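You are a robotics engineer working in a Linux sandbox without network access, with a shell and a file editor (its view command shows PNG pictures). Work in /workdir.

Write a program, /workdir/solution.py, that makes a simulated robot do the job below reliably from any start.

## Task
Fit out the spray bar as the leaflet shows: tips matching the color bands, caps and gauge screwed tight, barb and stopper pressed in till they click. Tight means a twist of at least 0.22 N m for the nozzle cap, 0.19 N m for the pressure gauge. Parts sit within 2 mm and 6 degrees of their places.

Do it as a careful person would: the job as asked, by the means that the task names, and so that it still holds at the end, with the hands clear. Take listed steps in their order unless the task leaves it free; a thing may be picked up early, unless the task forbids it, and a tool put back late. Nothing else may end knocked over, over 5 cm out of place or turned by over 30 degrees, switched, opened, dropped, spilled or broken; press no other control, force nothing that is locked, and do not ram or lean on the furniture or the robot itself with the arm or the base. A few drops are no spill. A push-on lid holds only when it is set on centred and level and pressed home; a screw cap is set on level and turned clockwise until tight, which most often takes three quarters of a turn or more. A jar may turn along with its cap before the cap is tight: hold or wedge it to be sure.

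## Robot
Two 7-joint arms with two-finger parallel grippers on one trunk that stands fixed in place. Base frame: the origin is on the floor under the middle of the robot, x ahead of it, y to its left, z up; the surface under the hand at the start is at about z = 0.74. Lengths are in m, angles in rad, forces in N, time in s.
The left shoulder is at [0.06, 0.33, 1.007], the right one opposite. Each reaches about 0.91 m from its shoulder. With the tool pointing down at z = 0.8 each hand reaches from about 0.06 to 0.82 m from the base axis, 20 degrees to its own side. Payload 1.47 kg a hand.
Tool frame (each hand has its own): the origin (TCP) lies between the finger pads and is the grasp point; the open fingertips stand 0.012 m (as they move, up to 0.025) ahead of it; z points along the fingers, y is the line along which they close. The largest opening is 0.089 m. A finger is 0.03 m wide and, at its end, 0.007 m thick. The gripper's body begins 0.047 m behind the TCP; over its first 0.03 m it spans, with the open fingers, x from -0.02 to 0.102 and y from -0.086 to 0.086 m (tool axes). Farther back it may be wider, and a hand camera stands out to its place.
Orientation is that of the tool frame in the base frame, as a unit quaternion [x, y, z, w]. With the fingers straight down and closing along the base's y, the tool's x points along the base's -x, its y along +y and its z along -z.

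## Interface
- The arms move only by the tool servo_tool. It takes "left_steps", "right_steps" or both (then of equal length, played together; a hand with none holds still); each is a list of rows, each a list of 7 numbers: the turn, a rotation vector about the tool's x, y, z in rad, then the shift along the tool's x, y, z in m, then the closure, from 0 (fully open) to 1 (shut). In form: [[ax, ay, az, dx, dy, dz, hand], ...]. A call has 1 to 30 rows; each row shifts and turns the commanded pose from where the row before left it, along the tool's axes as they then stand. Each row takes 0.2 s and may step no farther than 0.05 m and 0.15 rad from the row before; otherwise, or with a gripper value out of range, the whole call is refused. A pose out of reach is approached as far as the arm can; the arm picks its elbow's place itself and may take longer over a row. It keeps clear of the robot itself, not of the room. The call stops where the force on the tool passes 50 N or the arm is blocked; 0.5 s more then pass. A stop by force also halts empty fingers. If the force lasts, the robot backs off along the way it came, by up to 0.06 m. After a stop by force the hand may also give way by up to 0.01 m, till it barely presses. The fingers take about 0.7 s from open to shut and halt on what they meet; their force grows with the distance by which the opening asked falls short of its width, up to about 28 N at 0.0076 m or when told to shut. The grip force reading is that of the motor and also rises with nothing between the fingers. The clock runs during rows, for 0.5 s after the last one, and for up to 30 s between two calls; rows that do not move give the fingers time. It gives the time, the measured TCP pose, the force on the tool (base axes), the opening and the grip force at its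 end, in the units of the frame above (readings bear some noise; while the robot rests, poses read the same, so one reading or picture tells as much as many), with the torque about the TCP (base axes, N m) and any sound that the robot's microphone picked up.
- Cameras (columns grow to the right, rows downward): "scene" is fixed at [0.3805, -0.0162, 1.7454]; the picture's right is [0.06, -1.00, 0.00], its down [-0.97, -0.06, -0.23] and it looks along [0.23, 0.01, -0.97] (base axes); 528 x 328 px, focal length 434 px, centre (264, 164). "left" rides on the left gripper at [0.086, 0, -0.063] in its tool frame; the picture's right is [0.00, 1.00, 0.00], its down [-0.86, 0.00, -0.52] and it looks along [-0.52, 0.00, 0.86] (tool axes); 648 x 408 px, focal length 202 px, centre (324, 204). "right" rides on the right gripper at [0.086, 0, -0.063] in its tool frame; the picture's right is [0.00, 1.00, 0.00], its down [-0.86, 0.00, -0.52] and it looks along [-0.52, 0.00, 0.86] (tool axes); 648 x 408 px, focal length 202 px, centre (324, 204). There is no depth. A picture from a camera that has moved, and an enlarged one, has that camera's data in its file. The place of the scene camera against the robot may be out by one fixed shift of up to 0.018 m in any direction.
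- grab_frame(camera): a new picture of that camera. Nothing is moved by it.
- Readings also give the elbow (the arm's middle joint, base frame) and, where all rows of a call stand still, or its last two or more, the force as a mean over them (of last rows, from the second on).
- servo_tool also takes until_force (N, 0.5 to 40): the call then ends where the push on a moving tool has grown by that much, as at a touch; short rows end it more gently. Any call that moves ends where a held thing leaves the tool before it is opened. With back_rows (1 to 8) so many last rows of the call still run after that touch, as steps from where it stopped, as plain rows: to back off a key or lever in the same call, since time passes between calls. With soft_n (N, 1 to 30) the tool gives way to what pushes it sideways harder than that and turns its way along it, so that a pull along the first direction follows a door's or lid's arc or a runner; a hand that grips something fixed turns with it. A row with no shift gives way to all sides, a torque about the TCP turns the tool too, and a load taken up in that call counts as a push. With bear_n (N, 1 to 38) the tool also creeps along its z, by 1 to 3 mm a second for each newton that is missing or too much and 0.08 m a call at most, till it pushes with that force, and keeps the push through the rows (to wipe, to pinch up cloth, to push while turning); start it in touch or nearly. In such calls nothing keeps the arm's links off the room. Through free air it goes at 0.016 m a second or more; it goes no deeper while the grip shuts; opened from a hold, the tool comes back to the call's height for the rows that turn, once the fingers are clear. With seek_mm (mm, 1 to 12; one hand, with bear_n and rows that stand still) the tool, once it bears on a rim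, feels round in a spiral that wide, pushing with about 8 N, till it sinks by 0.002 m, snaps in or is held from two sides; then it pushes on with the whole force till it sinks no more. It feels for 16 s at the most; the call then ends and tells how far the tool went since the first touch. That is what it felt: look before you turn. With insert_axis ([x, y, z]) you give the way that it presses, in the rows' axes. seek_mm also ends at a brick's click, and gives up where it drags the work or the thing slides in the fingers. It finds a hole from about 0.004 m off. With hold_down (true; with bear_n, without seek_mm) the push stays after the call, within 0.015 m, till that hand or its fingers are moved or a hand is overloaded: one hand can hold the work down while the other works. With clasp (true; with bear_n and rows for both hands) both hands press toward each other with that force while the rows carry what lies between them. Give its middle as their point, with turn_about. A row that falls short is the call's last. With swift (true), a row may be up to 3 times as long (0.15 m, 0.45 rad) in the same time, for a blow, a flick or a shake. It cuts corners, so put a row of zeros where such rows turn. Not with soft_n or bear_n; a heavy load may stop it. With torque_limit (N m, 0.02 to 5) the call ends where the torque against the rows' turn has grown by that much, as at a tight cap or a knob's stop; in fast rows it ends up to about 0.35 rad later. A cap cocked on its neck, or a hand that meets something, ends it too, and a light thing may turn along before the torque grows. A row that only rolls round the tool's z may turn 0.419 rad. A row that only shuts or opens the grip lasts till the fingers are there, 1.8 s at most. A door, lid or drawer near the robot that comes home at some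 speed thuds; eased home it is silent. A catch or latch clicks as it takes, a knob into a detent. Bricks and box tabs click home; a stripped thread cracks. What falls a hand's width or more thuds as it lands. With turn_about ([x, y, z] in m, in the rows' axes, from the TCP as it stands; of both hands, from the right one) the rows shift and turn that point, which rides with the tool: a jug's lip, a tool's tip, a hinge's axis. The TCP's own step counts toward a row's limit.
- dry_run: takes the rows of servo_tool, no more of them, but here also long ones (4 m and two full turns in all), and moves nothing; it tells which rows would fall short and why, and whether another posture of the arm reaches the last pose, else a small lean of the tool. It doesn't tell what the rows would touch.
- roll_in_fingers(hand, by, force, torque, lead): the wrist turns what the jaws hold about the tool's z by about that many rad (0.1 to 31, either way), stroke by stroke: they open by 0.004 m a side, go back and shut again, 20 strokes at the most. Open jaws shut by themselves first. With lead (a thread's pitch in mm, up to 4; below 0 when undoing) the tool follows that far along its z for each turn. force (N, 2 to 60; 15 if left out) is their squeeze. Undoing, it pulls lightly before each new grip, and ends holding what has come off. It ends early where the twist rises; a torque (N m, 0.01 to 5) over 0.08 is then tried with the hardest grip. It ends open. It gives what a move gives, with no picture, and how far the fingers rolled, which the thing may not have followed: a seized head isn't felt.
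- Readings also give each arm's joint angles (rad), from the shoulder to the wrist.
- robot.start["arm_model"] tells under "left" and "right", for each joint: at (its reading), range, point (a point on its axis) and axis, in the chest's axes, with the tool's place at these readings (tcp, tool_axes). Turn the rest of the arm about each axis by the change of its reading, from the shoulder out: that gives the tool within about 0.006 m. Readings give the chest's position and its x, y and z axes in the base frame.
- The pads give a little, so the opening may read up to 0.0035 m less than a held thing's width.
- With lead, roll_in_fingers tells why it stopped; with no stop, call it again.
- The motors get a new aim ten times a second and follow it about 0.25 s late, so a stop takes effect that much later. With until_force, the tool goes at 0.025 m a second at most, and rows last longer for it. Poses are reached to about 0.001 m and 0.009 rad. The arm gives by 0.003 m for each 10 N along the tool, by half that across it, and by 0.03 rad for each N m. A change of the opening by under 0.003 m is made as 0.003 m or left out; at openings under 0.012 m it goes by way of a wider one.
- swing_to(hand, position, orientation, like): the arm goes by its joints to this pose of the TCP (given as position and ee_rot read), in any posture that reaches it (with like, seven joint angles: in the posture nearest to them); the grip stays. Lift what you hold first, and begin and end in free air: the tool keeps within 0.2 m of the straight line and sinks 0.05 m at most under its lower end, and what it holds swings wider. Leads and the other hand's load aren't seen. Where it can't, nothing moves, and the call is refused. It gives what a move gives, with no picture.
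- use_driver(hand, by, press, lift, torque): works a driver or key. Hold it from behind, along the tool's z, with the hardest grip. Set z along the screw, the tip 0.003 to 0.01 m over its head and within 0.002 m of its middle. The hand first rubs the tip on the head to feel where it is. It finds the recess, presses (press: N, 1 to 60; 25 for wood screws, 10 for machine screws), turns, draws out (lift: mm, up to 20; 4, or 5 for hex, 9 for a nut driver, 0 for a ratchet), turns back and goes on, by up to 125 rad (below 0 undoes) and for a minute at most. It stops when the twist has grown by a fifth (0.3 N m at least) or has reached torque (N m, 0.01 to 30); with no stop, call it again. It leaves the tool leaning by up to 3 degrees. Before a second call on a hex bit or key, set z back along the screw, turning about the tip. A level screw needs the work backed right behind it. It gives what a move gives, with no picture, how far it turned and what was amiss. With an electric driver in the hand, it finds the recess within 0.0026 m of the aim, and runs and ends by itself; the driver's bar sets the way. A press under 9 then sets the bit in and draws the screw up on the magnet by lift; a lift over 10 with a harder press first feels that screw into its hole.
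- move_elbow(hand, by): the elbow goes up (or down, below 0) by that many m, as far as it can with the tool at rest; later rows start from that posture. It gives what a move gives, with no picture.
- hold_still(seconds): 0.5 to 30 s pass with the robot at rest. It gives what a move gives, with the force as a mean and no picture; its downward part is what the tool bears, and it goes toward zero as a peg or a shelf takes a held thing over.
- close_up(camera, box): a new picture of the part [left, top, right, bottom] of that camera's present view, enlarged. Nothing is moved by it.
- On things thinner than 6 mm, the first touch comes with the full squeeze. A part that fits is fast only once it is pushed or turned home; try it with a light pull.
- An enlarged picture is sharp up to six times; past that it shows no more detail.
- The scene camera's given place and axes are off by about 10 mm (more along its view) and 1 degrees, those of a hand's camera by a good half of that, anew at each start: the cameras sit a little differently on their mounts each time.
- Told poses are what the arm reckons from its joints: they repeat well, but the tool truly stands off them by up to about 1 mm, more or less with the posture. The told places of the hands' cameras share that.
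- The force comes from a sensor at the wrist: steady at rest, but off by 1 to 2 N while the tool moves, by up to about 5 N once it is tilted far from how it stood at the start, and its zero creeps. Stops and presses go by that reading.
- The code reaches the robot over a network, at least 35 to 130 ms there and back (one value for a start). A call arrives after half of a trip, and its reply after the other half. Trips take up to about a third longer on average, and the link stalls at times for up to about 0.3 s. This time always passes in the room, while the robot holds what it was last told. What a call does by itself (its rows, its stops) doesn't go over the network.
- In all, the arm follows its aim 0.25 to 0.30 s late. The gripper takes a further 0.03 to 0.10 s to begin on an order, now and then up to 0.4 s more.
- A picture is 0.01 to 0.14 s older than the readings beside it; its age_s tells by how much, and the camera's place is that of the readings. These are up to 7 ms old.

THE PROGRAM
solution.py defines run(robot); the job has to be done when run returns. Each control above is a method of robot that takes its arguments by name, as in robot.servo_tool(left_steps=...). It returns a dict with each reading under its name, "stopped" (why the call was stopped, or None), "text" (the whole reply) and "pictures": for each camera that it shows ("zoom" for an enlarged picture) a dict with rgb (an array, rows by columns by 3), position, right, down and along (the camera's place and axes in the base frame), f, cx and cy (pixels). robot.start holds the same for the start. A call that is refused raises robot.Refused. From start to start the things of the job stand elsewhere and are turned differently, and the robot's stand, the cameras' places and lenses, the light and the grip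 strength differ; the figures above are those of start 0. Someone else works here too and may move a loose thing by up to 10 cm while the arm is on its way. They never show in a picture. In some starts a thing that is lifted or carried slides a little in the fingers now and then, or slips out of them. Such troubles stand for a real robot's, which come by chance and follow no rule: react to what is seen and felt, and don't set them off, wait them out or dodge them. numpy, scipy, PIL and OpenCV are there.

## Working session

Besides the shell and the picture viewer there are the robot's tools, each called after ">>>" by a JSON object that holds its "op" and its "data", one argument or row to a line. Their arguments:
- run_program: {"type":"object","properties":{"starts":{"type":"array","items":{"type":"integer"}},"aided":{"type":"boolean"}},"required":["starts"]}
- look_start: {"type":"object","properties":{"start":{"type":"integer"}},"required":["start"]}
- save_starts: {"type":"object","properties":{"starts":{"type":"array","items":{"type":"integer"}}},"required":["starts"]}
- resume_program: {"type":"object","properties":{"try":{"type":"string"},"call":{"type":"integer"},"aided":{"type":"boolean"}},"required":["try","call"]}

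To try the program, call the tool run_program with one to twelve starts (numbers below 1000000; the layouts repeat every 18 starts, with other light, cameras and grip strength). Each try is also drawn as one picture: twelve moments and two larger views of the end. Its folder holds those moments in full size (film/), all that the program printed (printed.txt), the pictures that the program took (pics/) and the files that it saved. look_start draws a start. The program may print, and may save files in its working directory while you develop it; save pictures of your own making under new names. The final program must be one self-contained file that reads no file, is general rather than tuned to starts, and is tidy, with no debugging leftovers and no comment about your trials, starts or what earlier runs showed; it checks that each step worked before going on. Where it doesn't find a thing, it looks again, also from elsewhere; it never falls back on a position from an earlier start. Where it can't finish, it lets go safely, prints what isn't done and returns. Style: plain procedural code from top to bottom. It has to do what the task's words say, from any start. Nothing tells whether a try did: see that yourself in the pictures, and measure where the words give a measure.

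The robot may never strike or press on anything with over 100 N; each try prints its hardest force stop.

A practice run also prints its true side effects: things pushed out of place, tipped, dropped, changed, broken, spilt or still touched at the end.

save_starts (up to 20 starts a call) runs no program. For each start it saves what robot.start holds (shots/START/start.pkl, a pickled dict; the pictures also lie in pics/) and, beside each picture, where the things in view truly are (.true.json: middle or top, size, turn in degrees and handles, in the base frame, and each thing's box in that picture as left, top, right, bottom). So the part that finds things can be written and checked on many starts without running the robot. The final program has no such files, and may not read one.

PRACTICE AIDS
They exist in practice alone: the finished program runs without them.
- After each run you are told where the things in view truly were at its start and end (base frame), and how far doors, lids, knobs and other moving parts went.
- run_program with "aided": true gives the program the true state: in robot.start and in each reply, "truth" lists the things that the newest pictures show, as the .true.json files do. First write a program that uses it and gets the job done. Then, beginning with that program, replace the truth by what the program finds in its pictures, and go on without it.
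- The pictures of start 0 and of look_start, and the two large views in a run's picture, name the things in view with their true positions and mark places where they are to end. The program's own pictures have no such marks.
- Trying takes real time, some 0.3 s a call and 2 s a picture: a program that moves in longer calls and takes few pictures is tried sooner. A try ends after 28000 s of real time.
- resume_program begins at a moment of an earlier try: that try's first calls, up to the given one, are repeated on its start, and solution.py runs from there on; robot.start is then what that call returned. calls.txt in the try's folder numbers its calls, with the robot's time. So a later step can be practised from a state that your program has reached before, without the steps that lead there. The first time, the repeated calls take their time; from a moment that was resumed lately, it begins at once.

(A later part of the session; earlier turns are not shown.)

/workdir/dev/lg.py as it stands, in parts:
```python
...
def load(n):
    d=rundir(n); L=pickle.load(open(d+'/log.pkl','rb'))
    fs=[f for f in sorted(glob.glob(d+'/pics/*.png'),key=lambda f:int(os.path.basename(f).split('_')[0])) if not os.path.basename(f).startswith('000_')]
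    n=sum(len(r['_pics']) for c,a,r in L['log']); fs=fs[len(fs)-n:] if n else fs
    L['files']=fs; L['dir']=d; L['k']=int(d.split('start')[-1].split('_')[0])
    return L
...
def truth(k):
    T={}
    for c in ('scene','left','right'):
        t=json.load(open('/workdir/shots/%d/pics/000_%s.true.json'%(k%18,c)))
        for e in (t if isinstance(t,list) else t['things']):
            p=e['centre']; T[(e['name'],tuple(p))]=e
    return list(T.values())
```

```bash
cd /workdir; cut -c1-200 runs/018_start2/notes.txt | tail -n +231 | awk '!/ feed / || NR%3==0' | head -190; cat dev/calls.py dev/pics.py dev/lg.py
```

```text
1130 683 feed [-1.7, 2.9] True -1.6 7.2 [-1.2, 3.4] [-0.4, -2.0, 0.2]
1144 692 feed [-1.7, -2.9] True -1.61 7.2 [-0.7, -2.9] [-0.8, -2.1, 0.0]
1152 698 TROUBLE the blue tip does not go into its port
1166 702 set [-0.6, 0.9, 1.3] [-1.2, -2.0, 0.8]
1174 708 close [('blue tip', 0.82)]
1174 708 PLAN blue tip [468.7, 21.4]  right 1.31 [40.0, 30.0, 10.0, 30.0] 5.55 0.0
1181 711 hover blue tip [1.2, -1.0, 0.0] 0.86
1187 715 down False [-0.7, -0.4, 0.7] [-1.0, -2.0, 0.5]
1190 718 shut 12.9 27.6 [-1.0, -2.1, 0.1]
1198 722 held blue tip [-0.4, 0.0] 0.84 slid [-0.1, 0.0, -0.1] -1.43 0.74 12.9
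1198 723 port nozzle [-0.1, -0.1] 0.85
1205 727 feed [0.0, 0.0] True 0.5 5.59 [-0.1, 0.1] [-0.5, -2.3, 0.2]
1218 736 feed [-0.9, 1.6] True 0.4 5.69 [-1.1, 1.2] [-0.7, -2.3, 0.2]
1231 745 feed [0.9, -1.6] True 0.7 5.39 [0.2, -0.3] [-1.4, -1.4, 0.4]
1245 754 feed [0.6, 3.3] True -0.1 6.19 [1.1, 3.7] [-0.2, -2.1, 0.0]
1259 763 feed [-3.2, -1.2] False -0.1 6.19 [-2.7, -0.9] [-2.3, -2.8, 7.6]
1272 772 feed [2.6, -2.2] False -0.29 6.39 [3.9, -2.0] [-2.6, -3.2, 7.3]
1272 772 TROUBLE the blue tip does not go into its port
1286 776 set [0.6, 1.9, -0.4] [-1.2, -2.4, 1.1]
1294 782 close [('blue tip', 0.84)]
1294 782 PLAN blue tip [469.2, 21.7]  right 1.31 [40.0, 30.0, 10.0, 30.0] 5.55 0.0
1300 785 hover blue tip [2.5, 0.1, 0.0] 0.86
1307 789 down False [0.5, -0.2, 0.2] [-1.2, -2.0, 0.4]
1308 791 shut 12.9 27.9 [-1.2, -2.1, 0.4]
1317 795 held blue tip [-0.8, 0.0] 0.91 slid [-0.3, 0.0, 0.3] -1.74 0.74 12.9
1317 796 port nozzle [-0.1, -0.1] 0.9
1330 805 port nozzle [-0.9, 0.9] 0.58
1330 805 sits blue tip [0.9, -0.4, 6.3] 0.99
1330 805 PLAN red tip [645.1, -74.0]  right 1.32 [20.0, 30.0, 10.0, 30.0] 5.55 0.0
1337 808 hover red tip [0.7, -0.4, 0.0] 0.87
1342 810 down False [0.3, 0.4, -0.6] [-0.9, -2.4, 0.0]
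1345 813 shut 12.9 28.2 [-0.9, -2.2, -0.1]
1352 817 held red tip [0.1, 0.0] 0.75 slid [0.2, 0.0, -0.4] -0.97 0.76 12.9
1352 818 port nozzle [1.1, -0.9] 0.74
1368 829 feed [0.9, 1.6] True -0.7 7.01 [0.8, 1.4] [-0.7, -1.9, -0.2]
1382 838 feed [-0.9, -1.6] True -0.1 6.41 [-0.4, -0.9] [-0.8, -2.0, -0.1]
1396 847 feed [2.6, 2.2] False -0.9 7.21 [3.4, 2.6] [-2.7, -2.9, 7.9]
1409 856 feed [-3.2, 1.2] True -0.8 7.11 [-3.4, 1.5] [-1.1, -1.9, 0.1]
1423 865 feed [0.6, -3.3] True -0.7 7.01 [1.1, -3.1] [-0.8, -2.0, 0.2]
1428 868 TROUBLE the red tip does not go into its port
1442 872 set [1.9, 1.3, 1.0] [-1.3, -2.0, 1.2]
1449 878 close [('red tip', 0.81)]
1449 878 PLAN red tip [470.1, 21.6]  right 1.29 [40.0, 30.0, 10.0, 30.0] 5.55 0.0
1456 881 hover red tip [2.3, -0.7, 0.0] 0.87
1462 884 down False [0.4, 0.0, 0.1] [-1.3, -1.9, 0.6]
1463 886 shut 12.9 27.8 [-1.3, -1.7, 1.0]
1472 890 held red tip [-0.8, 0.1] 0.6 slid [-0.4, 0.0, 0.1] -1.37 0.78 12.9
1472 891 port nozzle [0.0, -0.1] 0.91
1485 900 feed [1.8, 0.0] False -0.09 5.19 [3.4, 0.2] [-1.9, -2.6, 6.5]
1498 909 feed [-1.8, 0.0] True 1.41 3.69 [-1.3, -0.1] [0.0, -2.0, 0.2]
1503 913 port nozzle [0.4, 0.3] 0.58
1503 913 sits red tip [-1.0, -0.3, 6.6] 0.82
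1509 917 close [('cap', 0.68)]
1509 917 PLAN cap [518.3, -198.5]  right 1.16 [20.0, 30.0, 20.0, 30.0] 1.5 0.0
1516 920 hover cap [1.8, 1.5, 0.0] 0.69
1522 924 down False [0.3, 0.3, 0.2] [-0.6, -2.2, -0.3]
1525 927 shut 33.6 27.4 [-0.8, -2.1, 0.3]
1533 931 held cap [-0.4, -0.1] 0.77 slid [-0.6, 0.0, 0.1] 1.51 0.77 33.6
1533 932 port nozzle [0.2, 1.1] 0.6
1547 943 feed [0.9, 1.6] True -3.6 5.23 [1.7, 1.0] [-1.2, -2.4, 0.4]
1558 952 feed [-0.9, -1.6] True 2.1 -0.47 [-1.4, -1.2] [-1.2, -1.8, 0.1]
1569 961 feed [2.6, 2.2] True 0.5 1.13 [2.6, 2.1] [-1.1, -2.2, 0.5]
1582 970 feed [-3.2, 1.2] True 0.6 1.03 [-3.7, 1.5] [-0.9, -2.2, 0.2]
1595 979 feed [0.6, -3.3] True 0.5 1.13 [0.5, -3.1] [-0.9, -2.3, 0.4]
1598 982 TROUBLE the cap does not go into its port
1612 986 set [-1.2, 0.3, -0.6] [-1.2, -1.9, 1.0]
1620 992 close [('cap', 0.67)]
1620 992 PLAN cap [469.5, 19.7]  right 1.13 [40.0, 30.0, 20.0, 30.0] 1.5 0.0
1626 995 hover cap [-0.4, 1.1, 0.0] 0.76
1632 998 down False [0.2, 0.5, 0.4] [-1.0, -1.9, 0.5]
1634 1000 shut 33.6 28.1 [-1.0, -1.8, 0.5]
1642 1004 held cap [0.0, 0.0] 0.78 slid [-0.6, 0.0, 0.0] 3.66 0.82 33.6
1642 1005 port nozzle [-0.9, -1.6] 0.63
1654 1014 feed [1.8, 0.0] True 0.8 1.22 [0.9, 0.8] [-1.3, -2.0, -0.1]
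1665 1021 turn 49.9 -0.49 [-3.5, -3.3, 1.8] 0.01 33.3 False
1678 1026 turn 160.19 -2.09 [-3.7, -0.2, -0.3] 0.01 33.9 False
1692 1031 turn 270.16 -2.39 [-1.8, -1.0, 2.0] 0.0 33.3 False
1703 1036 turn 357.17 -2.89 [0.8, -2.0, -1.1] 0.0 33.3 True
1704 1037 tight 358.67 0.44 10.4 heard: thudheard: thud
1713 1043 close [('cap', 0.66)]
1713 1043 PLAN cap [616.4, -226.0]  right 1.09 [10.0, 30.0, 20.0, 30.0] 1.5 0.0
1720 1046 hover cap [0.8, 1.1, 0.0] 0.77
1725 1049 down False [0.1, 0.2, -0.5] [-0.6, -1.9, -0.8]
1727 1051 shut 33.6 28.4 [-0.6, -2.0, -0.7]
1734 1055 held cap [-0.3, 0.0] 0.78 slid [-0.9, -0.1, -0.5] 1.77 0.79 33.6
1734 1056 port nozzle [-0.6, 1.8] 0.68
1741 1061 feed [0.0, 0.0] True -0.7 2.04 [0.7, -0.7] [-1.0, -1.7, -0.4]
1752 1070 feed [-0.9, 1.6] True -2.9 4.24 [-0.4, 1.3] [-0.6, -2.2, 0.3]
1763 1079 feed [0.9, -1.6] True 6.2 -4.88 [0.2, -1.0] [-0.9, -1.2, -0.4]
1769 1083 turn 59.76 -1.08 [8.9, 0.9, -2.4] -0.03 32.9 False
1782 1088 turn 180.39 -2.38 [6.6, 0.3, -1.2] -0.02 32.9 False
1795 1093 turn 300.47 -3.38 [5.0, -0.9, -2.2] -0.01 32.9 False
1806 1098 turn 354.7 -2.08 [0.1, 0.2, 0.5] -0.08 32.9 True
1813 1105 tight 365.2 0.41 11.2 heard: thudheard: thud
1816 1107 PLAN cap [688.0, -274.9]  right 1.16 [10.0, 30.0, 10.0, 30.0] 1.5 0.0
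1823 1110 hover cap [0.6, 1.4, 0.0] 0.71
1829 1113 down False [0.3, 0.8, -0.2] [-0.5, -1.8, -0.5]
1832 1116 shut 33.9 28.2 [-0.8, -1.6, -0.3]
1839 1120 held cap [-0.3, -0.1] 0.74 slid [-0.8, -0.1, 0.2] 3.65 0.77 33.9
1839 1121 port nozzle [-0.2, 1.2] 0.58
1850 1130 feed [0.9, 1.6] True -3.9 5.44 [1.0, 0.7] [-0.8, -2.5, 0.2]
1862 1139 feed [-0.9, -1.6] True 7.8 -6.26 [0.5, -1.4] [2.8, -0.7, -0.3]
1864 1140 turn 60.17 -0.8 [8.1, 0.3, -0.9] -0.05 33.9 False
1878 1145 turn 180.22 -3.3 [6.8, -1.0, -1.8] -0.07 33.9 False
1891 1150 turn 300.32 -3.3 [5.7, -3.6, -0.5] -0.09 33.9 False
1903 1155 turn 357.09 -3.0 [-0.1, -0.9, -0.2] -0.07 33.9 True
1914 1167 tight 375.09 0.36 11.0 heard: thudheard: thud
1924 1173 close [('cap', 0.64)]
1924 1173 PLAN cap [479.5, -388.0]  right 1.47 [-50.0, 30.0, 10.0, 30.0] 1.5 0.0
1932 1176 hover cap [1.1, -1.0, 0.0] 0.69
1938 1179 down False [0.1, -0.6, -0.5] [0.8, -0.7, -2.3]
1939 1181 shut 33.3 27.7 [0.9, -0.9, -1.9]
1948 1185 held cap [-0.6, -0.1] 0.72 slid [-1.0, -0.1, -0.4] 1.39 0.73 33.3
1948 1186 port nozzle [0.6, -0.6] 0.64
1959 1196 feed [0.9, 1.6] True -5.1 6.21 [1.3, 0.9] [-0.6, -1.8, -0.4]
1970 1205 feed [-0.9, -1.6] True 8.0 -6.91 [-0.2, -1.2] [4.3, -0.6, -1.4]
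1973 1206 turn 60.39 -0.7 [4.2, -1.2, -0.8] -0.07 32.9 False
1986 1211 turn 179.93 -2.5 [5.0, -1.1, -1.2] -0.12 32.9 False
1998 1216 turn 299.86 -2.9 [2.9, -2.4, 0.0] -0.07 32.9 False
2008 1221 turn 352.97 -2.4 [1.3, -0.2, 0.2] -0.1 32.9 True
2014 1226 tight 360.47 0.41 10.5 heard: thudheard: thud
2022 1232 close [('gauge', 0.48)]
2022 1232 PLAN gauge [514.8, -75.9]  right 0.43 [30.0, 40.0, 30.0, 40.0] 16.5 0.0
2029 1235 hover gauge [-0.7, -0.7, 0.0] 0.59
2035 1238 down False [-0.3, -0.4, -0.6] [-1.1, -1.9, 0.7]
2038 1240 shut 49.3 27.8 [-1.1, -2.2, 0.8]
2046 1244 held gauge [1.8, 0.0] 0.82 slid [-2.0, -0.1, 0.3] 6.01 0.88 49.3
2046 1245 port gauge port [0.4, -1.5] 0.95
2060 1256 feed [0.9, 1.6] True -1.44 18.42 [1.1, 1.4] [-1.3, -2.4, 1.2]
2072 1265 feed [-0.9, -1.6] True 0.97 16.02 [-1.5, -1.3] [-2.2, -2.2, 0.2]
2083 1274 feed [2.6, 2.2] True -1.53 18.52 [2.6, 1.8] [-1.5, -2.4, 1.0]
2094 1283 feed [-3.2, 1.2] True 0.36 16.62 [-2.2, -0.1] [-0.8, -4.7, 0.9]
2102 1287 turn 49.77 -0.2 [-1.4, -3.8, 2.4] 0.09 49.3 False
2113 1292 turn 94.28 -0.7 [-0.6, -3.4, 1.8] -0.05 49.7 True
2168 1341 turn 206.26 -0.7 [-1.7, -1.5, 2.4] -0.03 50.0 True
2221 1389 turn 311.74 -0.8 [-1.3, -0.3, 2.0] -0.09 49.7 True
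2278 1440 turn 420.02 -2.0 [0.4, -1.1, 1.3] -0.05 49.7 True
2337 1493 turn 539.35 -2.1 [-1.6, -1.3, 0.9] -0.01 49.3 True
2390 1540 turn 658.86 -2.7 [0.1, -2.1, 0.5] 0.04 48.6 True
2436 1581 turn 758.67 -2.9 [-0.9, -1.8, 1.0] -0.07 49.3 True
2490 1629 turn 869.51 -2.7 [-3.0, -2.9, 0.9] -0.05 49.7 True
2544 1677 turn 979.18 -4.1 [-0.7, -2.3, 0.9] -0.08 49.7 True
2598 1726 turn 1095.15 -4.0 [-1.2, -1.6, 0.8] -0.04 49.7 True
2616 1743 tight 1120.65 0.33 9.66 heard: thudheard: thud
2625 1749 close [('barb', 0.73)]
2625 1749 PLAN barb [651.8, -128.7] relay right 3.43 [152.4, -32.0, 40.0, 65.0] 28.44 -20.0
2637 1752 hover barb [0.0, 0.0, 0.0] 0.0
2637 1752 TROUBLE the barb is not where it was seen
2654 1760 close [('barb', 0.79)]
2654 1760 PLAN barb [652.4, -129.4] relay left 3.23 [332.4, 62.0, 10.0, -35.0] 2.5 14.0
2665 1763 hover barb [0.0, 0.3, 0.0] 0.76
2671 1766 down False [0.0, 0.4, 0.7] [-0.2, 0.5, 0.0]
2673 1768 shut 25.9 28.1 [-0.5, 0.5, -0.4]
2686 1772 held barb [-2.6, -0.7] 0.01 slid [-0.2, -0.2, 0.9] 1.66 0.02 25.9
2690 1774 set [-1.2, 0.4, 0.3] [-0.8, 1.0, 0.4]
2699 1780 close [('barb', 0.82)]
2699 1780 PLAN barb [491.1, -9.7]  left 0.72 [-40.0, 30.0, -20.0, 30.0] 26.37 0.0
2705 1783 hover barb [-0.3, -0.2, 0.0] 1.0
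2710 1785 down False [0.6, -0.1, 0.2] [-0.2, 0.7, -0.1]
2712 1787 shut 17.5 27.9 [-0.5, 0.7, -0.3]
2720 1791 held barb [0.3, 0.0] 0.51 slid [2.0, -0.1, 1.6] -4.63 0.68 17.5
2720 1792 port inlet [1.4, 0.1] 0.65
2731 1799 feed [1.8, 0.0] True -1.48 26.62 [2.0, 0.7] [-0.8, 0.3, -0.4]
2742 1808 feed [-1.8, 0.0] True 4.34 20.82 [0.0, -0.8] [0.5, 0.9, -0.8]
2748 1809 press 11.84 13.32 [-14.3, 4.7, 21.7] 17.1 heard: snap
2761 1815 tamp -3.98 [0.4, -0.4] [-4.8, 2.4, 14.2] heard: snapheard: pop
2765 1818 port inlet [-1.5, -0.7] 0.68
2765 1818 sits barb [0.1, 0.3, -10.0] 0.76
2774 1823 close [('stopper', 0.7)]
2774 1823 PLAN stopper [686.2, -467.9] relay right 2.2 [108.7, -30.0, 40.0, 60.0] 0.5 -18.0
2781 1824 TROUBLE the right arm stopped on its way: stopped in row 25 (right hand): the force on the tool passed its limit at 83 N (the readings are from after the stop); the commanded pose is now the
2791 1831 close [('stopper', 0.7)]
2791 1831 PLAN stopper [686.0, -468.2] relay right 4.19 [108.6, -30.0, 40.0, 60.0] 0.5 -18.0
2798 1832 TROUBLE the right arm stopped on its way: stopped in row 25 (right hand): the force on the tool passed its limit at 62 N (the readings are from after the stop); the commanded pose is now the
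2808 1838 close [('stopper', 0.71)]
2808 1838 PLAN stopper [686.1, -468.1] relay right 4.38 [288.5, 60.0, 60.0, -30.0] 1.5 16.0
2819 1841 hover stopper [1.1, -2.1, 0.0] 0.7
2825 1843 down False [0.0, -0.1, 0.4] [1.9, -0.8, -3.7]
2827 1845 shut 24.1 27.3 [1.8, -0.7, -3.7]
2842 1850 held stopper [-4.2, 0.1] 0.58 slid [-0.9, 0.1, 1.1] -0.09 0.74 24.1
2846 1852 set [-1.6, -2.8, 0.2] [1.0, 0.9, -1.3]
2854 1858 close [('stopper', 0.63)]
2854 1858 PLAN stopper [490.8, -7.8]  right 0.17 [40.0, 30.0, 0.0, 30.0] 7.5 0.0
2861 1861 hover stopper [0.7, 0.8, 0.0] 0.87
2866 1863 down False [0.1, -0.6, -1.3] [-1.5, -1.5, 0.8]
2868 1865 shut 24.1 27.8 [-1.5, -1.4, 0.9]
2877 1869 held stopper [0.9, 0.3] 0.3 slid [-1.8, -0.1, -2.7] 3.85 0.4 24.1
2877 1870 port flush port [0.1, 0.5] 0.92
2891 1879 feed [0.9, 1.6] True 2.51 7.81 [0.2, 1.8] [-0.6, -1.7, -0.6]
2901 1883 press 8.7 1.61 [-19.4, -3.3, 25.0] 24.1 
exec(open('/workdir/dev/vz.py').read())
L=load(sys.argv[1] if '/' in sys.argv[1] else int(sys.argv[1])); a,b=int(sys.argv[2]),int(sys.argv[3])
import re
for i in range(a-1,min(b,len(L['log']))):
    c,arg,r=L['log'][i]
    if c=='close_up': print(i+1,'pic',r.get('_n'),arg['camera']); continue
    h='left' if 'left_steps' in arg or arg.get('hand')=='left' else 'right' if 'right_steps' in arg or arg.get('hand')=='right' else (sys.argv[4] if len(sys.argv)>4 else 'left')
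    if h+'_position' not in r: print(i+1,c,r.get('text','')[:300]); continue
    rows=np.array(arg.get(h+'_steps',[[0]*7])); R=Rotation.from_quat(r[h+'_ee_rot']).as_matrix()
    extra=[l for l in r['text'].split('\n') if not re.match(r'(left_|right_|clock|chest)',l)]
    print(i+1,'%.1f'%r['clock'],h[0],len(rows),(R@rows[:,3:6].sum(0)*1e3).round(1),{k:v for k,v in arg.items() if 'steps' not in k},(np.array(r[h+'_position'])*1e3).round(1),'h%.1f l%.1f'%(np.degrees(np.arctan2(R[0,1],-R[1,1])),np.degrees(np.arctan2(R[2,0],-R[2,2]))),'F',r[h+'_wrist_force'],'Tz',r[h+'_wrist_torque'][2],'w%.1f'%(r[h+'_gripper_width']*1e3),r[h+'_grasp_force'],' '.join(extra)[:230])
exec(open('/workdir/dev/vz.py').read())
L=load(sys.argv[1] if '/' in sys.argv[1] else int(sys.argv[1])); cols,sc=int(sys.argv[2]),float(sys.argv[3]); ims=[]
for i,v in enumerate(L['views']):
    if any((str(v['call'])==s) or (s in v['stack'][:2]) or ('-' in s and int(s.split('-')[0])<=v['call']<=int(s.split('-')[1])) for s in sys.argv[4:]):
        im=bgr(view(L,i)); cv2.putText(im,'%d %s'%(v['call'],v['stack'][1]),(4,22),0,0.7,(0,255,255),2); ims.append(im)
mont(ims,'/workdir/v/a.png',cols,sc)
import pickle,glob,cv2,numpy as np,json,os,sys
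def rundir(n):
    return sorted(glob.glob('/workdir/runs/%03d_*'%n))[0] if isinstance(n,int) else n
def load(n):
    d=rundir(n); L=pickle.load(open(d+'/log.pkl','rb'))
    fs=[f for f in sorted(glob.glob(d+'/pics/*.png'),key=lambda f:int(os.path.basename(f).split('_')[0])) if not os.path.basename(f).startswith('000_')]
    n=sum(len(r['_pics']) for c,a,r in L['log']); fs=fs[len(fs)-n:] if n else fs
    L['files']=fs; L['dir']=d; L['k']=int(d.split('start')[-1].split('_')[0])
    return L
def view(L,i):
    v=dict(L['views'][i]); v['rgb']=cv2.imread(L['files'][v['n']])[...,::-1].astype(np.float32); return v
def bgr(v): return np.ascontiguousarray(np.clip(v['rgb'],0,255)[...,::-1].astype('u1'))
def truth(k):
    T={}
    for c in ('scene','left','right'):
        t=json.load(open('/workdir/shots/%d/pics/000_%s.true.json'%(k%18,c)))
        for e in (t if isinstance(t,list) else t['things']):
            p=e['centre']; T[(e['name'],tuple(p))]=e
    return list(T.values())
```

```bash
cd /workdir; cat > dev/t21.py <<'E'
import sys; sys.path.insert(0,'/workdir/dev')
from lg import *
for k in range(18):
    T=truth(k); d={}
    for e in T:
        n=e['name']; key=n.split()[-1] if 'tip' in n else n
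        d.setdefault(key,set()).add(tuple(np.round(np.array(e.get('size',[0]))*1e3,1)))
    print(k,{a:sorted(b)[:2] for a,b in d.items() if any(s in a for s in('strain','gasket','tip','cap','gauge','barb','stop','bar'))and 'rack' not in a})
print(json.dumps(truth(2)[0]))
E
python3 dev/t21.py | sed 's/np.float64//g; s/[()]//g' | cut -c1-330; grep -h " shut " runs/01[1-8]*/notes.txt | awk '{print $4}' | sort -n | uniq -c | tr '\n' ' '
```

```text
0 {'strainer': [19.0, 19.0, 27.0], 'gasket': [19.0, 18.0, 4.0], 'tip': [19.0, 19.0, 20.0], 'nozzle cap': [34.0, 34.0, 17.0]}
1 {'strainer': [19.0, 19.0, 27.0], 'gasket': [19.0, 18.0, 4.0], 'tip': [19.0, 19.0, 20.0], 'nozzle cap': [34.0, 34.0, 17.0]}
2 {'strainer': [19.0, 19.0, 27.0], 'gasket': [19.0, 18.0, 4.0], 'tip': [19.0, 19.0, 20.0], 'nozzle cap': [34.0, 34.0, 17.0]}
3 {'strainer': [19.0, 19.0, 27.0], 'gasket': [19.0, 18.0, 4.0], 'tip': [19.0, 19.0, 20.0], 'nozzle cap': [34.0, 34.0, 17.0]}
4 {'strainer': [19.0, 19.0, 27.0], 'gasket': [19.0, 18.0, 4.0], 'tip': [19.0, 19.0, 20.0], 'nozzle cap': [34.0, 34.0, 17.0]}
5 {'strainer': [19.0, 19.0, 27.0], 'gasket': [19.0, 18.0, 4.0], 'tip': [19.0, 19.0, 20.0], 'nozzle cap': [34.0, 34.0, 17.0]}
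6 {'strainer': [19.0, 19.0, 27.0], 'gasket': [19.0, 18.0, 4.0], 'tip': [19.0, 19.0, 20.0], 'nozzle cap': [34.0, 34.0, 17.0]}
7 {'strainer': [19.0, 19.0, 27.0], 'gasket': [19.0, 18.0, 4.0], 'tip': [19.0, 19.0, 20.0], 'nozzle cap': [34.0, 34.0, 17.0]}
8 {'strainer': [19.0, 19.0, 27.0], 'gasket': [19.0, 18.0, 4.0], 'tip': [19.0, 19.0, 20.0], 'nozzle cap': [34.0, 34.0, 17.0]}
9 {'strainer': [19.0, 19.0, 27.0], 'gasket': [19.0, 18.0, 4.0], 'tip': [19.0, 19.0, 20.0], 'nozzle cap': [34.0, 34.0, 17.0]}
10 {'strainer': [19.0, 19.0, 27.0], 'gasket': [19.0, 18.0, 4.0], 'tip': [19.0, 19.0, 20.0], 'nozzle cap': [34.0, 34.0, 17.0]}
11 {'strainer': [19.0, 19.0, 27.0], 'gasket': [19.0, 18.0, 4.0], 'tip': [19.0, 19.0, 20.0], 'nozzle cap': [34.0, 34.0, 17.0]}
12 {'strainer': [19.0, 19.0, 27.0], 'gasket': [19.0, 18.0, 4.0], 'tip': [19.0, 19.0, 20.0], 'nozzle cap': [34.0, 34.0, 17.0]}
13 {'strainer': [19.0, 19.0, 27.0], 'gasket': [19.0, 18.0, 4.0], 'tip': [19.0, 19.0, 20.0], 'nozzle cap': [34.0, 34.0, 17.0]}
14 {'strainer': [19.0, 19.0, 27.0], 'gasket': [19.0, 18.0, 4.0], 'tip': [19.0, 19.0, 20.0], 'nozzle cap': [34.0, 34.0, 17.0]}
15 {'strainer': [19.0, 19.0, 27.0], 'gasket': [19.0, 18.0, 4.0], 'tip': [19.0, 19.0, 20.0], 'nozzle cap': [34.0, 34.0, 17.0]}
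16 {'strainer': [19.0, 19.0, 27.0], 'gasket': [19.0, 18.0, 4.0], 'tip': [19.0, 19.0, 20.0], 'nozzle cap': [34.0, 34.0, 17.0]}
17 {'strainer': [19.0, 19.0, 27.0], 'gasket': [19.0, 18.0, 4.0], 'tip': [19.0, 19.0, 20.0], 'nozzle cap': [34.0, 34.0, 17.0]}
{"name": "tip strainer", "centre": [0.428, -0.003, 0.753], "size": [0.019, 0.019, 0.027], "yaw": -140.0, "tilt": 0, "foot_top_z": [0.74, 0.767], "box": [457, 130, 477, 143]}
     11 12.9       1 17.5       3 18.4       1 18.5       3 18.8       8 18.9       3 24.1       1 25.9       1 33.3       3 33.6       1 33.9       1 49.3 
```

```bash
cd /workdir; python3 dev/calls.py runs/018_start2 1286 1300 right | cut -c1-330; python3 dev/calls.py runs/018_start2 1336 1344 right| cut -c1-330;  python3 dev/calls.py runs/018_start2 1738 1744 right| cut -c1-330
```

```text
1286 2098.5 r 16 [ -0.   -0.1 -16. ] {'until_force': 5.0} [744.9  63.8 839.1] h29.9 l45.5 F [-1.0, -2.6, 1.3] Tz 0.16 w49.3 27.9 right joints allow a turn about the tool's z of: [3.84, -3.84] stopped in row 14 (right hand): the force on the tool changed by as much as was asked; the commanded pose now lies on the row's line, as f
1287 2101.8 r 9 [ 2.7  3.9 -2.7] {'torque_limit': 0.14} [744.8  67.7 838.9] h-19.9 l45.9 F [-1.4, -3.8, 2.4] Tz 0.22 w49.3 28.4 right joints allow a turn about the tool's z of: [2.094, -4.538]
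1288 2103.6 r 1 [0. 0. 0.] {} [744.7  67.6 838.7] h-19.7 l45.9 F [0.1, -2.2, -1.9] Tz 0.24 w58.1 0.1 right joints allow a turn about the tool's z of: [2.094, -4.538]
1289 2107.8 r 17 [ 9.5 -2.5  2.5] {} [749.4  60.3 839.3] h80.4 l45.7 F [-2.1, -0.8, 2.3] Tz -0.2 w58.1 0.1 right joints allow a turn about the tool's z of: [4.538, -2.094]
1290 2108.6 r 1 [-1.2  0.1 -0.4] {} [747.9  60.  838.2] h80.3 l45.6 F [-2.1, -0.9, 2.0] Tz -0.2 w58.1 0.0 right joints allow a turn about the tool's z of: [4.538, -2.094]
1291 2110.1 r 1 [0. 0. 0.] {} [748.3  59.8 838.6] h80.0 l45.6 F [-1.6, -3.0, 2.2] Tz -0.25 w49.7 28.0 right joints allow a turn about the tool's z of: [4.538, -2.094]
1292 2112.6 r 18 [-5.3  8.8 -2.9] {'torque_limit': 0.14} [745.   62.4 838.4] h35.6 l45.8 F [-0.6, -3.4, 1.8] Tz 0.09 w49.7 27.7 right joints allow a turn about the tool's z of: [4.014, -3.665] stopped in row 9 (right hand): the torque grew by the amount asked; the commanded pose is now the measured one
1293 2113.6 r 2 [-0.1  0.1 -0. ] {} [744.9  62.5 838.4] h34.1 l45.8 F [-0.6, -2.8, 1.0] Tz 0.15 w49.7 28.5 right joints allow a turn about the tool's z of: [4.014, -3.84]
1294 2114.6 r 2 [-0.1  0.1 -0. ] {} [744.8  62.7 838.4] h32.4 l45.8 F [-0.9, -2.7, 0.8] Tz 0.16 w49.7 27.9 right joints allow a turn about the tool's z of: [4.014, -3.84]
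1295 2115.6 r 2 [-0.1  0.1 -0. ] {} [744.8  62.8 838.4] h30.9 l45.8 F [-0.7, -2.9, 0.7] Tz 0.18 w49.7 28.4 right joints allow a turn about the tool's z of: [4.014, -3.84]
1296 2116.6 r 2 [-0.1  0.1 -0. ] {} [744.7  62.9 838.3] h29.3 l45.8 F [-0.9, -2.3, 0.8] Tz 0.16 w49.7 28.1 right joints allow a turn about the tool's z of: [3.84, -4.014]
1297 2117.6 r 2 [-0.1  0.1 -0. ] {} [744.6  63.1 838.5] h27.9 l45.8 F [-1.0, -3.0, 0.7] Tz 0.22 w49.7 27.7 right joints allow a turn about the tool's z of: [3.84, -4.014]
1298 2118.6 r 2 [-0.1  0.1 -0. ] {} [744.5  63.2 838.5] h26.4 l45.8 F [-0.9, -2.5, 0.5] Tz 0.2 w49.7 28.1 right joints allow a turn about the tool's z of: [3.84, -4.014]
1299 2119.6 r 2 [-0.1  0.1 -0. ] {} [744.5  63.3 838.5] h25.0 l45.8 F [-1.0, -2.3, 0.4] Tz 0.22 w49.7 27.4 right joints allow a turn about the tool's z of: [3.665, -4.014]
1300 2120.6 r 2 [-0.1  0.1 -0. ] {} [744.4  63.5 838.5] h23.3 l45.8 F [-1.1, -2.8, 0.2] Tz 0.21 w49.7 28.0 right joints allow a turn about the tool's z of: [3.665, -4.189]
1336 2156.8 r 2 [ 0.1  0.1 -0. ] {} [744.6  68.1 838.3] h-30.8 l45.8 F [8.6, -1.8, -2.1] Tz 0.18 w49.7 28.1 right joints allow a turn about the tool's z of: [0.0, 0.0]
1337 2158.6 r 1 [0. 0. 0.] {} [744.5  68.2 838.3] h-30.7 l46.0 F [0.5, -1.8, -2.2] Tz 0.15 w58.4 0.1 right joints allow a turn about the tool's z of: [1.745, -4.538]
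1338 2162.6 r 17 [ 9.9 -2.1  0.1] {} [748.4  62.7 838.8] h79.4 l45.7 F [-1.7, -0.8, 1.9] Tz -0.16 w58.4 0.1 right joints allow a turn about the tool's z of: [4.538, -2.269]
1339 2163.4 r 1 [-0.2 -2.3 -0.3] {} [748.3  61.1 838.1] h79.7 l45.7 F [-1.9, -0.8, 2.4] Tz -0.17 w58.4 0.1 right joints allow a turn about the tool's z of: [4.538, -2.269]
1340 2164.9 r 1 [0. 0. 0.] {} [748.6  60.8 838.2] h79.7 l45.7 F [-2.0, -0.8, 4.7] Tz -0.18 w50.0 27.6 right joints allow a turn about the tool's z of: [4.538, -2.269]
1341 2167.5 r 18 [-3.8  7.5 -3. ] {'torque_limit': 0.14} [745.9  62.7 838.4] h33.7 l45.8 F [-1.7, -1.5, 2.4] Tz 0.12 w50.0 27.5 right joints allow a turn about the tool's z of: [4.014, -3.84] stopped in row 9 (right hand): the torque grew by the amount asked; the commanded pose is now the measured one
1342 2168.5 r 2 [-0.1  0.1  0. ] {} [745.8  62.8 838.4] h32.4 l45.8 F [-0.7, -1.9, 1.4] Tz 0.17 w50.0 27.9 right joints allow a turn about the tool's z of: [4.014, -3.84]
1343 2169.5 r 2 [-0.1  0.1 -0. ] {} [745.8  62.9 838.4] h31.2 l45.8 F [-0.9, -2.0, 1.0] Tz 0.17 w50.0 27.7 right joints allow a turn about the tool's z of: [3.84, -3.84]
1344 2170.6 r 2 [-0.1  0.1 -0. ] {} [745.7  63.1 838.4] h29.1 l45.8 F [-1.0, -2.2, 0.7] Tz 0.2 w50.0 27.8 right joints allow a turn about the tool's z of: [3.84, -4.014]
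1738 2610.3 r 2 [-0.   0.1 -0. ] {} [745.   64.4 835. ] h12.8 l45.9 F [-0.8, -2.7, 0.3] Tz 0.34 w49.7 28.0 right joints allow a turn about the tool's z of: [3.142, -4.363]
1739 2611.3 r 2 [-0.   0.1 -0. ] {} [745.   64.6 835. ] h11.2 l45.9 F [-1.1, -2.6, 0.0] Tz 0.38 w49.7 27.7 right joints allow a turn about the tool's z of: [3.142, -4.363]
1740 2612.3 r 2 [-0.   0.1 -0. ] {} [745.   64.7 835. ] h9.7 l45.9 F [-0.8, -3.0, 0.1] Tz 0.41 w49.7 27.7 right joints allow a turn about the tool's z of: [3.142, -4.363]
1741 2613.3 r 2 [-0.   0.1 -0. ] {} [744.7  64.4 835. ] h8.2 l45.9 F [-1.0, -2.9, 0.0] Tz 0.44 w49.7 27.9 right joints allow a turn about the tool's z of: [2.967, -4.363]
1742 2614.5 r 2 [-0.   0.1 -0. ] {} [744.7  64.5 835. ] h6.6 l45.9 F [-0.7, -2.9, -0.3] Tz 0.43 w49.7 27.7 right joints allow a turn about the tool's z of: [2.967, -4.363]
1743 2615.5 r 2 [-0.   0.1 -0. ] {} [744.7  64.7 835. ] h5.3 l45.8 F [-0.9, -2.8, -0.3] Tz 0.47 w49.7 28.1 right joints allow a turn about the tool's z of: [2.967, -4.363]
1744 2616.5 r 1 [0. 0. 0.] {} [744.6  64.8 834.9] h4.8 l45.9 F [-0.7, -2.5, -0.4] Tz 0.27 w55.6 0.0 right joints allow a turn about the tool's z of: [2.967, -4.363]
```

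```bash
cd /workdir; cat > dev/t22.py <<'E'
import sys; sys.path.insert(0,'/workdir/dev')
from lg import *
from scipy.spatial.transform import Rotation
L=load(sys.argv[1]); last={}
for i,(c,a,r) in enumerate(L['log'][:int(sys.argv[2])]):
    for h in ('left','right'):
        if h+'_steps' in a and h+'_position' in r:
            j=np.array(r[h+'_joint angles']); p=np.array(r[h+'_position']); R=Rotation.from_quat(r[h+'_ee_rot']).as_matrix()
            if h not in last or np.abs(j-last[h]).max()>float(sys.argv[3]):
                last[h]=j; print(i+1,h[0],p.round(2),'h%.0f l%.0f'%(np.degrees(np.arctan2(R[0,1],-R[1,1])),np.degrees(np.arctan2(R[2,0],-R[2,2]))),j.round(1),np.round(r[h+'_elbow'],2))
E
python3 dev/t22.py runs/018_start3 140 0.5 | head -40; echo; python3 dev/t22.py runs/018_start2 1900 1.3 | head -40
```

```text
1 r [ 0.42 -0.44  1.01] h17 l8 [ 0.4 -0.6 -0.7  2.4 -0.3  1.1 -0.4] [-0.04 -0.41  1.28]
2 r [ 0.42 -0.5   1.  ] h-20 l10 [ 0.2 -0.5 -0.6  2.4 -0.3  1.   0.2] [-0.03 -0.38  1.29]
3 l [0.53 0.39 1.03] h-20 l28 [ 0.4 -0.3 -0.5  2.3  0.1  0.7 -0.6] [0.02 0.37 1.3 ]
10 l [0.39 0.3  1.04] h0 l14 [ 0.2 -0.7 -0.1  2.5 -0.1  1.1  0.2] [-0.09  0.36  1.26]
12 l [0.67 0.3  1.04] h0 l14 [ 0.2  0.3 -0.1  1.6  0.   1.1  0. ] [0.19 0.32 1.28]
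14 l [0.42 0.5  1.  ] h20 l10 [-0.  -0.4 -0.4  2.4 -0.2  1.   0. ] [-0.02  0.35  1.29]
15 r [ 0.55 -0.42  1.02] h-0 l31 [ 0.5 -0.3 -0.7  2.4 -0.2  0.5 -0.1] [ 0.03 -0.38  1.3 ]
21 r [ 0.39 -0.3   1.04] h-0 l14 [ 0.4 -0.7 -0.2  2.5 -0.2  1.1  0.3] [-0.08 -0.41  1.26]
23 r [ 0.67 -0.3   1.04] h-0 l14 [ 0.4  0.3 -0.4  1.6  0.1  1.1 -0. ] [ 0.19 -0.3   1.27]
25 r [0.67 0.   1.04] h-0 l14 [ 0.7  0.7 -0.3  1.   0.1  1.3  0.5] [ 0.24 -0.2   1.2 ]
27 r [ 0.39 -0.    1.04] h0 l14 [ 1.  -0.2 -0.2  2.1 -0.2  1.1  1. ] [ 0.07 -0.33  1.3 ]
31 r [ 0.33 -0.23  1.04] h-0 l14 [ 0.8 -0.9 -0.3  2.6 -0.4  1.3  0.7] [-0.06 -0.49  1.23]
33 r [ 0.61 -0.23  1.04] h0 l14 [ 0.9  0.1 -0.7  1.8  0.   1.   0.1] [ 0.13 -0.29  1.29]
35 r [0.61 0.07 1.04] h-0 l14 [ 1.   0.7 -0.6  1.   0.2  1.3  0.5] [ 0.2  -0.16  1.21]
37 r [0.33 0.07 1.04] h0 l14 [ 1.6 -0.1 -0.5  2.  -0.3  1.2  1.2] [ 0.08 -0.31  1.3 ]
39 r [ 0.42 -0.5   1.  ] h-20 l10 [ 1.  -1.  -1.   2.3 -0.9  1.4  0.6] [-0.03 -0.55  1.18]
40 l [0.33 0.37 1.04] h0 l14 [ 0.1 -1.  -0.2  2.6 -0.1  1.2 -0. ] [-0.15  0.35  1.22]
42 l [0.61 0.37 1.04] h0 l14 [ 0.1  0.1 -0.2  1.8  0.   1.  -0.1] [0.13 0.33 1.3 ]
44 l [ 0.43 -0.11  0.96] h-0 l14 [ 0.7  0.3  0.3  1.8 -0.3  1.   1.1] [0.15 0.24 1.28]
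46 l [0.34 0.17 0.91] h-36 l14 [ 0.6 -0.6 -0.1  2.9 -0.1  0.7 -0.1] [-0.05  0.41  1.27]
50 l [0.41 0.09 0.91] h-40 l30 [ 0.7 -0.3 -0.1  2.8  0.1  0.2 -0.2] [0.03 0.36 1.3 ]
51 l [0.41 0.09 0.81] h-40 l30 [ 2.7 -0.1 -2.   2.8  0.2 -0.2 -0.3] [0.13 0.31 1.3 ]
53 l [0.44 0.06 0.81] h-40 l30 [ 2.7 -0.8 -1.8  2.4  1.4 -0.7 -1.7] [0.27 0.38 1.21]
58 l [ 0.56 -0.02  0.91] h-35 l30 [ 3.1 -1.2 -1.6  1.5  1.6 -1.2 -2.3] [0.34 0.3  1.12]
63 l [0.42 0.03 0.91] h-40 l30 [ 2.7 -1.  -1.4  2.2  1.6 -1.2 -1.9] [0.31 0.39 1.16]
84 l [ 0.55 -0.03  0.91] h-35 l30 [ 3.1 -1.2 -1.6  1.5  1.5 -1.2 -2.2] [0.34 0.3  1.12]
88 l [0.42 0.03 0.91] h-40 l31 [ 2.7 -1.  -1.4  2.3  1.6 -1.1 -1.9] [0.3  0.39 1.17]
108 l [ 0.54 -0.03  0.91] h-35 l30 [ 3.1 -1.2 -1.6  1.6  1.6 -1.2 -2.2] [0.33 0.3  1.12]
112 l [0.42 0.03 0.9 ] h-40 l30 [ 2.7 -1.  -1.4  2.3  1.6 -1.2 -1.9] [0.31 0.39 1.16]
133 l [ 0.54 -0.03  0.91] h-35 l30 [ 3.1 -1.2 -1.6  1.5  1.5 -1.2 -2.2] [0.33 0.3  1.12]
138 l [0.42 0.03 0.91] h-40 l30 [ 2.7 -1.1 -1.4  2.2  1.6 -1.2 -1.9] [0.31 0.39 1.16]

1 r [ 0.42 -0.45  1.  ] h17 l8 [ 0.6 -0.6 -0.8  2.3 -0.4  1.2 -0.3] [-0.03 -0.45  1.26]
3 l [0.54 0.39 1.03] h-20 l28 [ 0.2 -0.3 -0.3  2.3  0.2  0.7 -0.7] [0.03 0.35 1.3 ]
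25 r [0.67 0.   1.04] h0 l14 [ 0.8  0.7 -0.5  1.   0.2  1.3  0.4] [ 0.23 -0.18  1.2 ]
31 r [ 0.42 -0.5   1.  ] h-20 l10 [ 0.7 -0.8 -0.9  2.3 -0.7  1.2  0.5] [-0.05 -0.48  1.24]
36 l [0.74 0.15 0.91] h50 l30 [ 0.6  0.8 -0.4  1.2 -0.3  1.   1.4] [0.27 0.2  1.18]
45 l [0.71 0.01 0.91] h-30 l30 [ 0.2  0.6  0.3  1.6 -0.2  0.5  0. ] [0.26 0.27 1.21]
61 l [0.46 0.17 0.82] h-0 l35 [-1.3 -0.4  1.8  2.8 -0.2 -0.3  0.8] [0.08 0.2  1.27]
69 l [ 0.72 -0.07  0.91] h-30 l35 [-2.3 -0.8  2.7  1.4  0.5  0.5 -0.3] [0.23 0.16 1.18]
90 l [0.42 0.5  1.  ] h20 l10 [-2.4  0.7  2.2  2.3 -0.7  1.2  0.4] [-0.04  0.48  1.24]
93 r [0.55 0.09 0.91] h41 l14 [ 1.3  0.6 -0.7  1.6  0.5  0.9 -0.3] [ 0.15 -0.15  1.23]
138 r [ 0.43 -0.    0.81] h40 l30 [ 0.9  0.2 -0.3  2.5 -0.9 -0.2  0.8] [ 0.14 -0.25  1.28]
172 r [0.59 0.18 0.91] h44 l14 [ 0.6  0.8  0.3  1.1 -0.3  1.   0.1] [ 0.26 -0.18  1.17]
288 r [ 0.48 -0.19  0.91] h24 l14 [-0.1 -0.2  0.5  2.5  0.2  0.6 -0.2] [ 0.06 -0.31  1.3 ]
310 r [ 0.67 -0.    1.04] h-0 l14 [ 0.3  0.7  0.4  0.9 -0.4  1.3  0.7] [ 0.27 -0.24  1.2 ]
314 r [ 0.42 -0.5   1.  ] h-20 l10 [-0.1 -0.4 -0.3  2.4 -0.1  1.   0. ] [-0.01 -0.34  1.3 ]
329 r [ 0.7  -0.04  0.77] h10 l10 [ 0.4  0.9  0.   1.2 -0.1  0.8  0.3] [ 0.3  -0.22  1.14]
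338 r [ 0.42 -0.5   1.  ] h-20 l10 [-0.4 -0.4 -0.1  2.4 -0.   1.  -0.1] [-0.   -0.31  1.3 ]
363 r [0.67 0.   1.04] h-0 l14 [ 0.4  0.7  0.3  1.  -0.3  1.3  0.6] [ 0.26 -0.23  1.2 ]
367 r [ 0.34 -0.01  0.91] h50 l14 [ 0.6 -0.2  0.2  2.5  0.1  0.6 -0.1] [ 0.04 -0.33  1.3 ]
396 l [0.57 0.34 0.81] h-0 l35 [ 0.4  0.3 -0.6  2.5 -0.8 -0.3  0.7] [0.2  0.31 1.27]
416 l [0.42 0.5  1.  ] h20 l10 [-0.8 -0.4  0.3  2.4  0.2  1.  -0.2] [0.02 0.27 1.3 ]
710 r [ 0.44 -0.01  0.82] h40 l30 [ 0.6  0.2 -0.   2.4 -1.2 -0.1  1.1] [ 0.16 -0.27  1.28]
779 r [ 0.37 -0.09  0.91] h41 l14 [-0.1 -0.5  0.8  2.6  0.5  0.7 -0.5] [-0.03 -0.28  1.29]
784 r [ 0.44 -0.01  0.81] h40 l30 [ 0.3  0.3  0.2  2.4 -1.5 -0.   1.3] [ 0.18 -0.28  1.28]
875 r [ 0.37 -0.09  0.91] h40 l14 [-0.1 -0.5  0.8  2.6  0.6  0.7 -0.5] [-0.04 -0.28  1.28]
880 r [ 0.44 -0.01  0.81] h40 l30 [ 0.2  0.3  0.3  2.4 -1.5 -0.   1.2] [ 0.18 -0.29  1.28]
914 r [ 0.4  -0.29  0.91] h16 l14 [-0.5 -0.7  0.7  2.8  0.6  0.8 -0.6] [-0.05 -0.23  1.26]
919 r [ 0.48 -0.21  0.81] h20 l30 [ 0.2  0.1  0.3  2.4  2.2 -0.1 -2.1] [ 0.15 -0.3   1.29]
929 r [ 0.71 -0.02  0.91] h20 l30 [ 0.7  0.6 -0.2  1.6  0.2  0.4  0. ] [ 0.23 -0.21  1.22]
1085 r [ 0.75 -0.08  0.84] h80 l29 [ 0.   1.   0.3  1.1  0.3  0.9 -1.3] [ 0.33 -0.3   1.13]
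1088 r [ 0.75 -0.09  0.84] h-40 l29 [ 0.9  1.1 -0.8  1.1  0.3  0.9  1.1] [ 0.26 -0.14  1.11]
1090 r [ 0.75 -0.08  0.84] h80 l29 [ 0.   1.   0.4  1.1  0.2  0.9 -1.3] [ 0.33 -0.31  1.13]
1093 r [ 0.75 -0.09  0.84] h-40 l29 [ 0.9  1.1 -0.8  1.1  0.2  0.9  1.1] [ 0.26 -0.14  1.11]
1095 r [ 0.75 -0.08  0.84] h80 l30 [ 0.   1.   0.4  1.1  0.2  0.9 -1.3] [ 0.33 -0.31  1.13]
1140 r [ 0.75 -0.16  0.84] h-50 l30 [ 0.9  1.1 -0.9  1.2  0.3  0.9  1.1] [ 0.26 -0.14  1.12]
1142 r [ 0.75 -0.16  0.84] h70 l30 [-0.1  0.8  0.4  1.4  0.3  0.8 -1.3] [ 0.31 -0.34  1.17]
1145 r [ 0.75 -0.16  0.84] h-50 l30 [ 0.9  1.1 -0.9  1.3  0.3  0.9  1.2] [ 0.26 -0.14  1.12]
1147 r [ 0.75 -0.16  0.84] h70 l30 [-0.1  0.8  0.4  1.3  0.3  0.8 -1.3] [ 0.31 -0.34  1.16]
1150 r [ 0.75 -0.16  0.84] h-50 l31 [ 0.9  1.1 -0.9  1.3  0.3  0.9  1.2] [ 0.26 -0.14  1.12]
1152 r [ 0.75 -0.16  0.84] h70 l31 [-0.1  0.9  0.4  1.4  0.3  0.8 -1.3] [ 0.31 -0.35  1.16]
```

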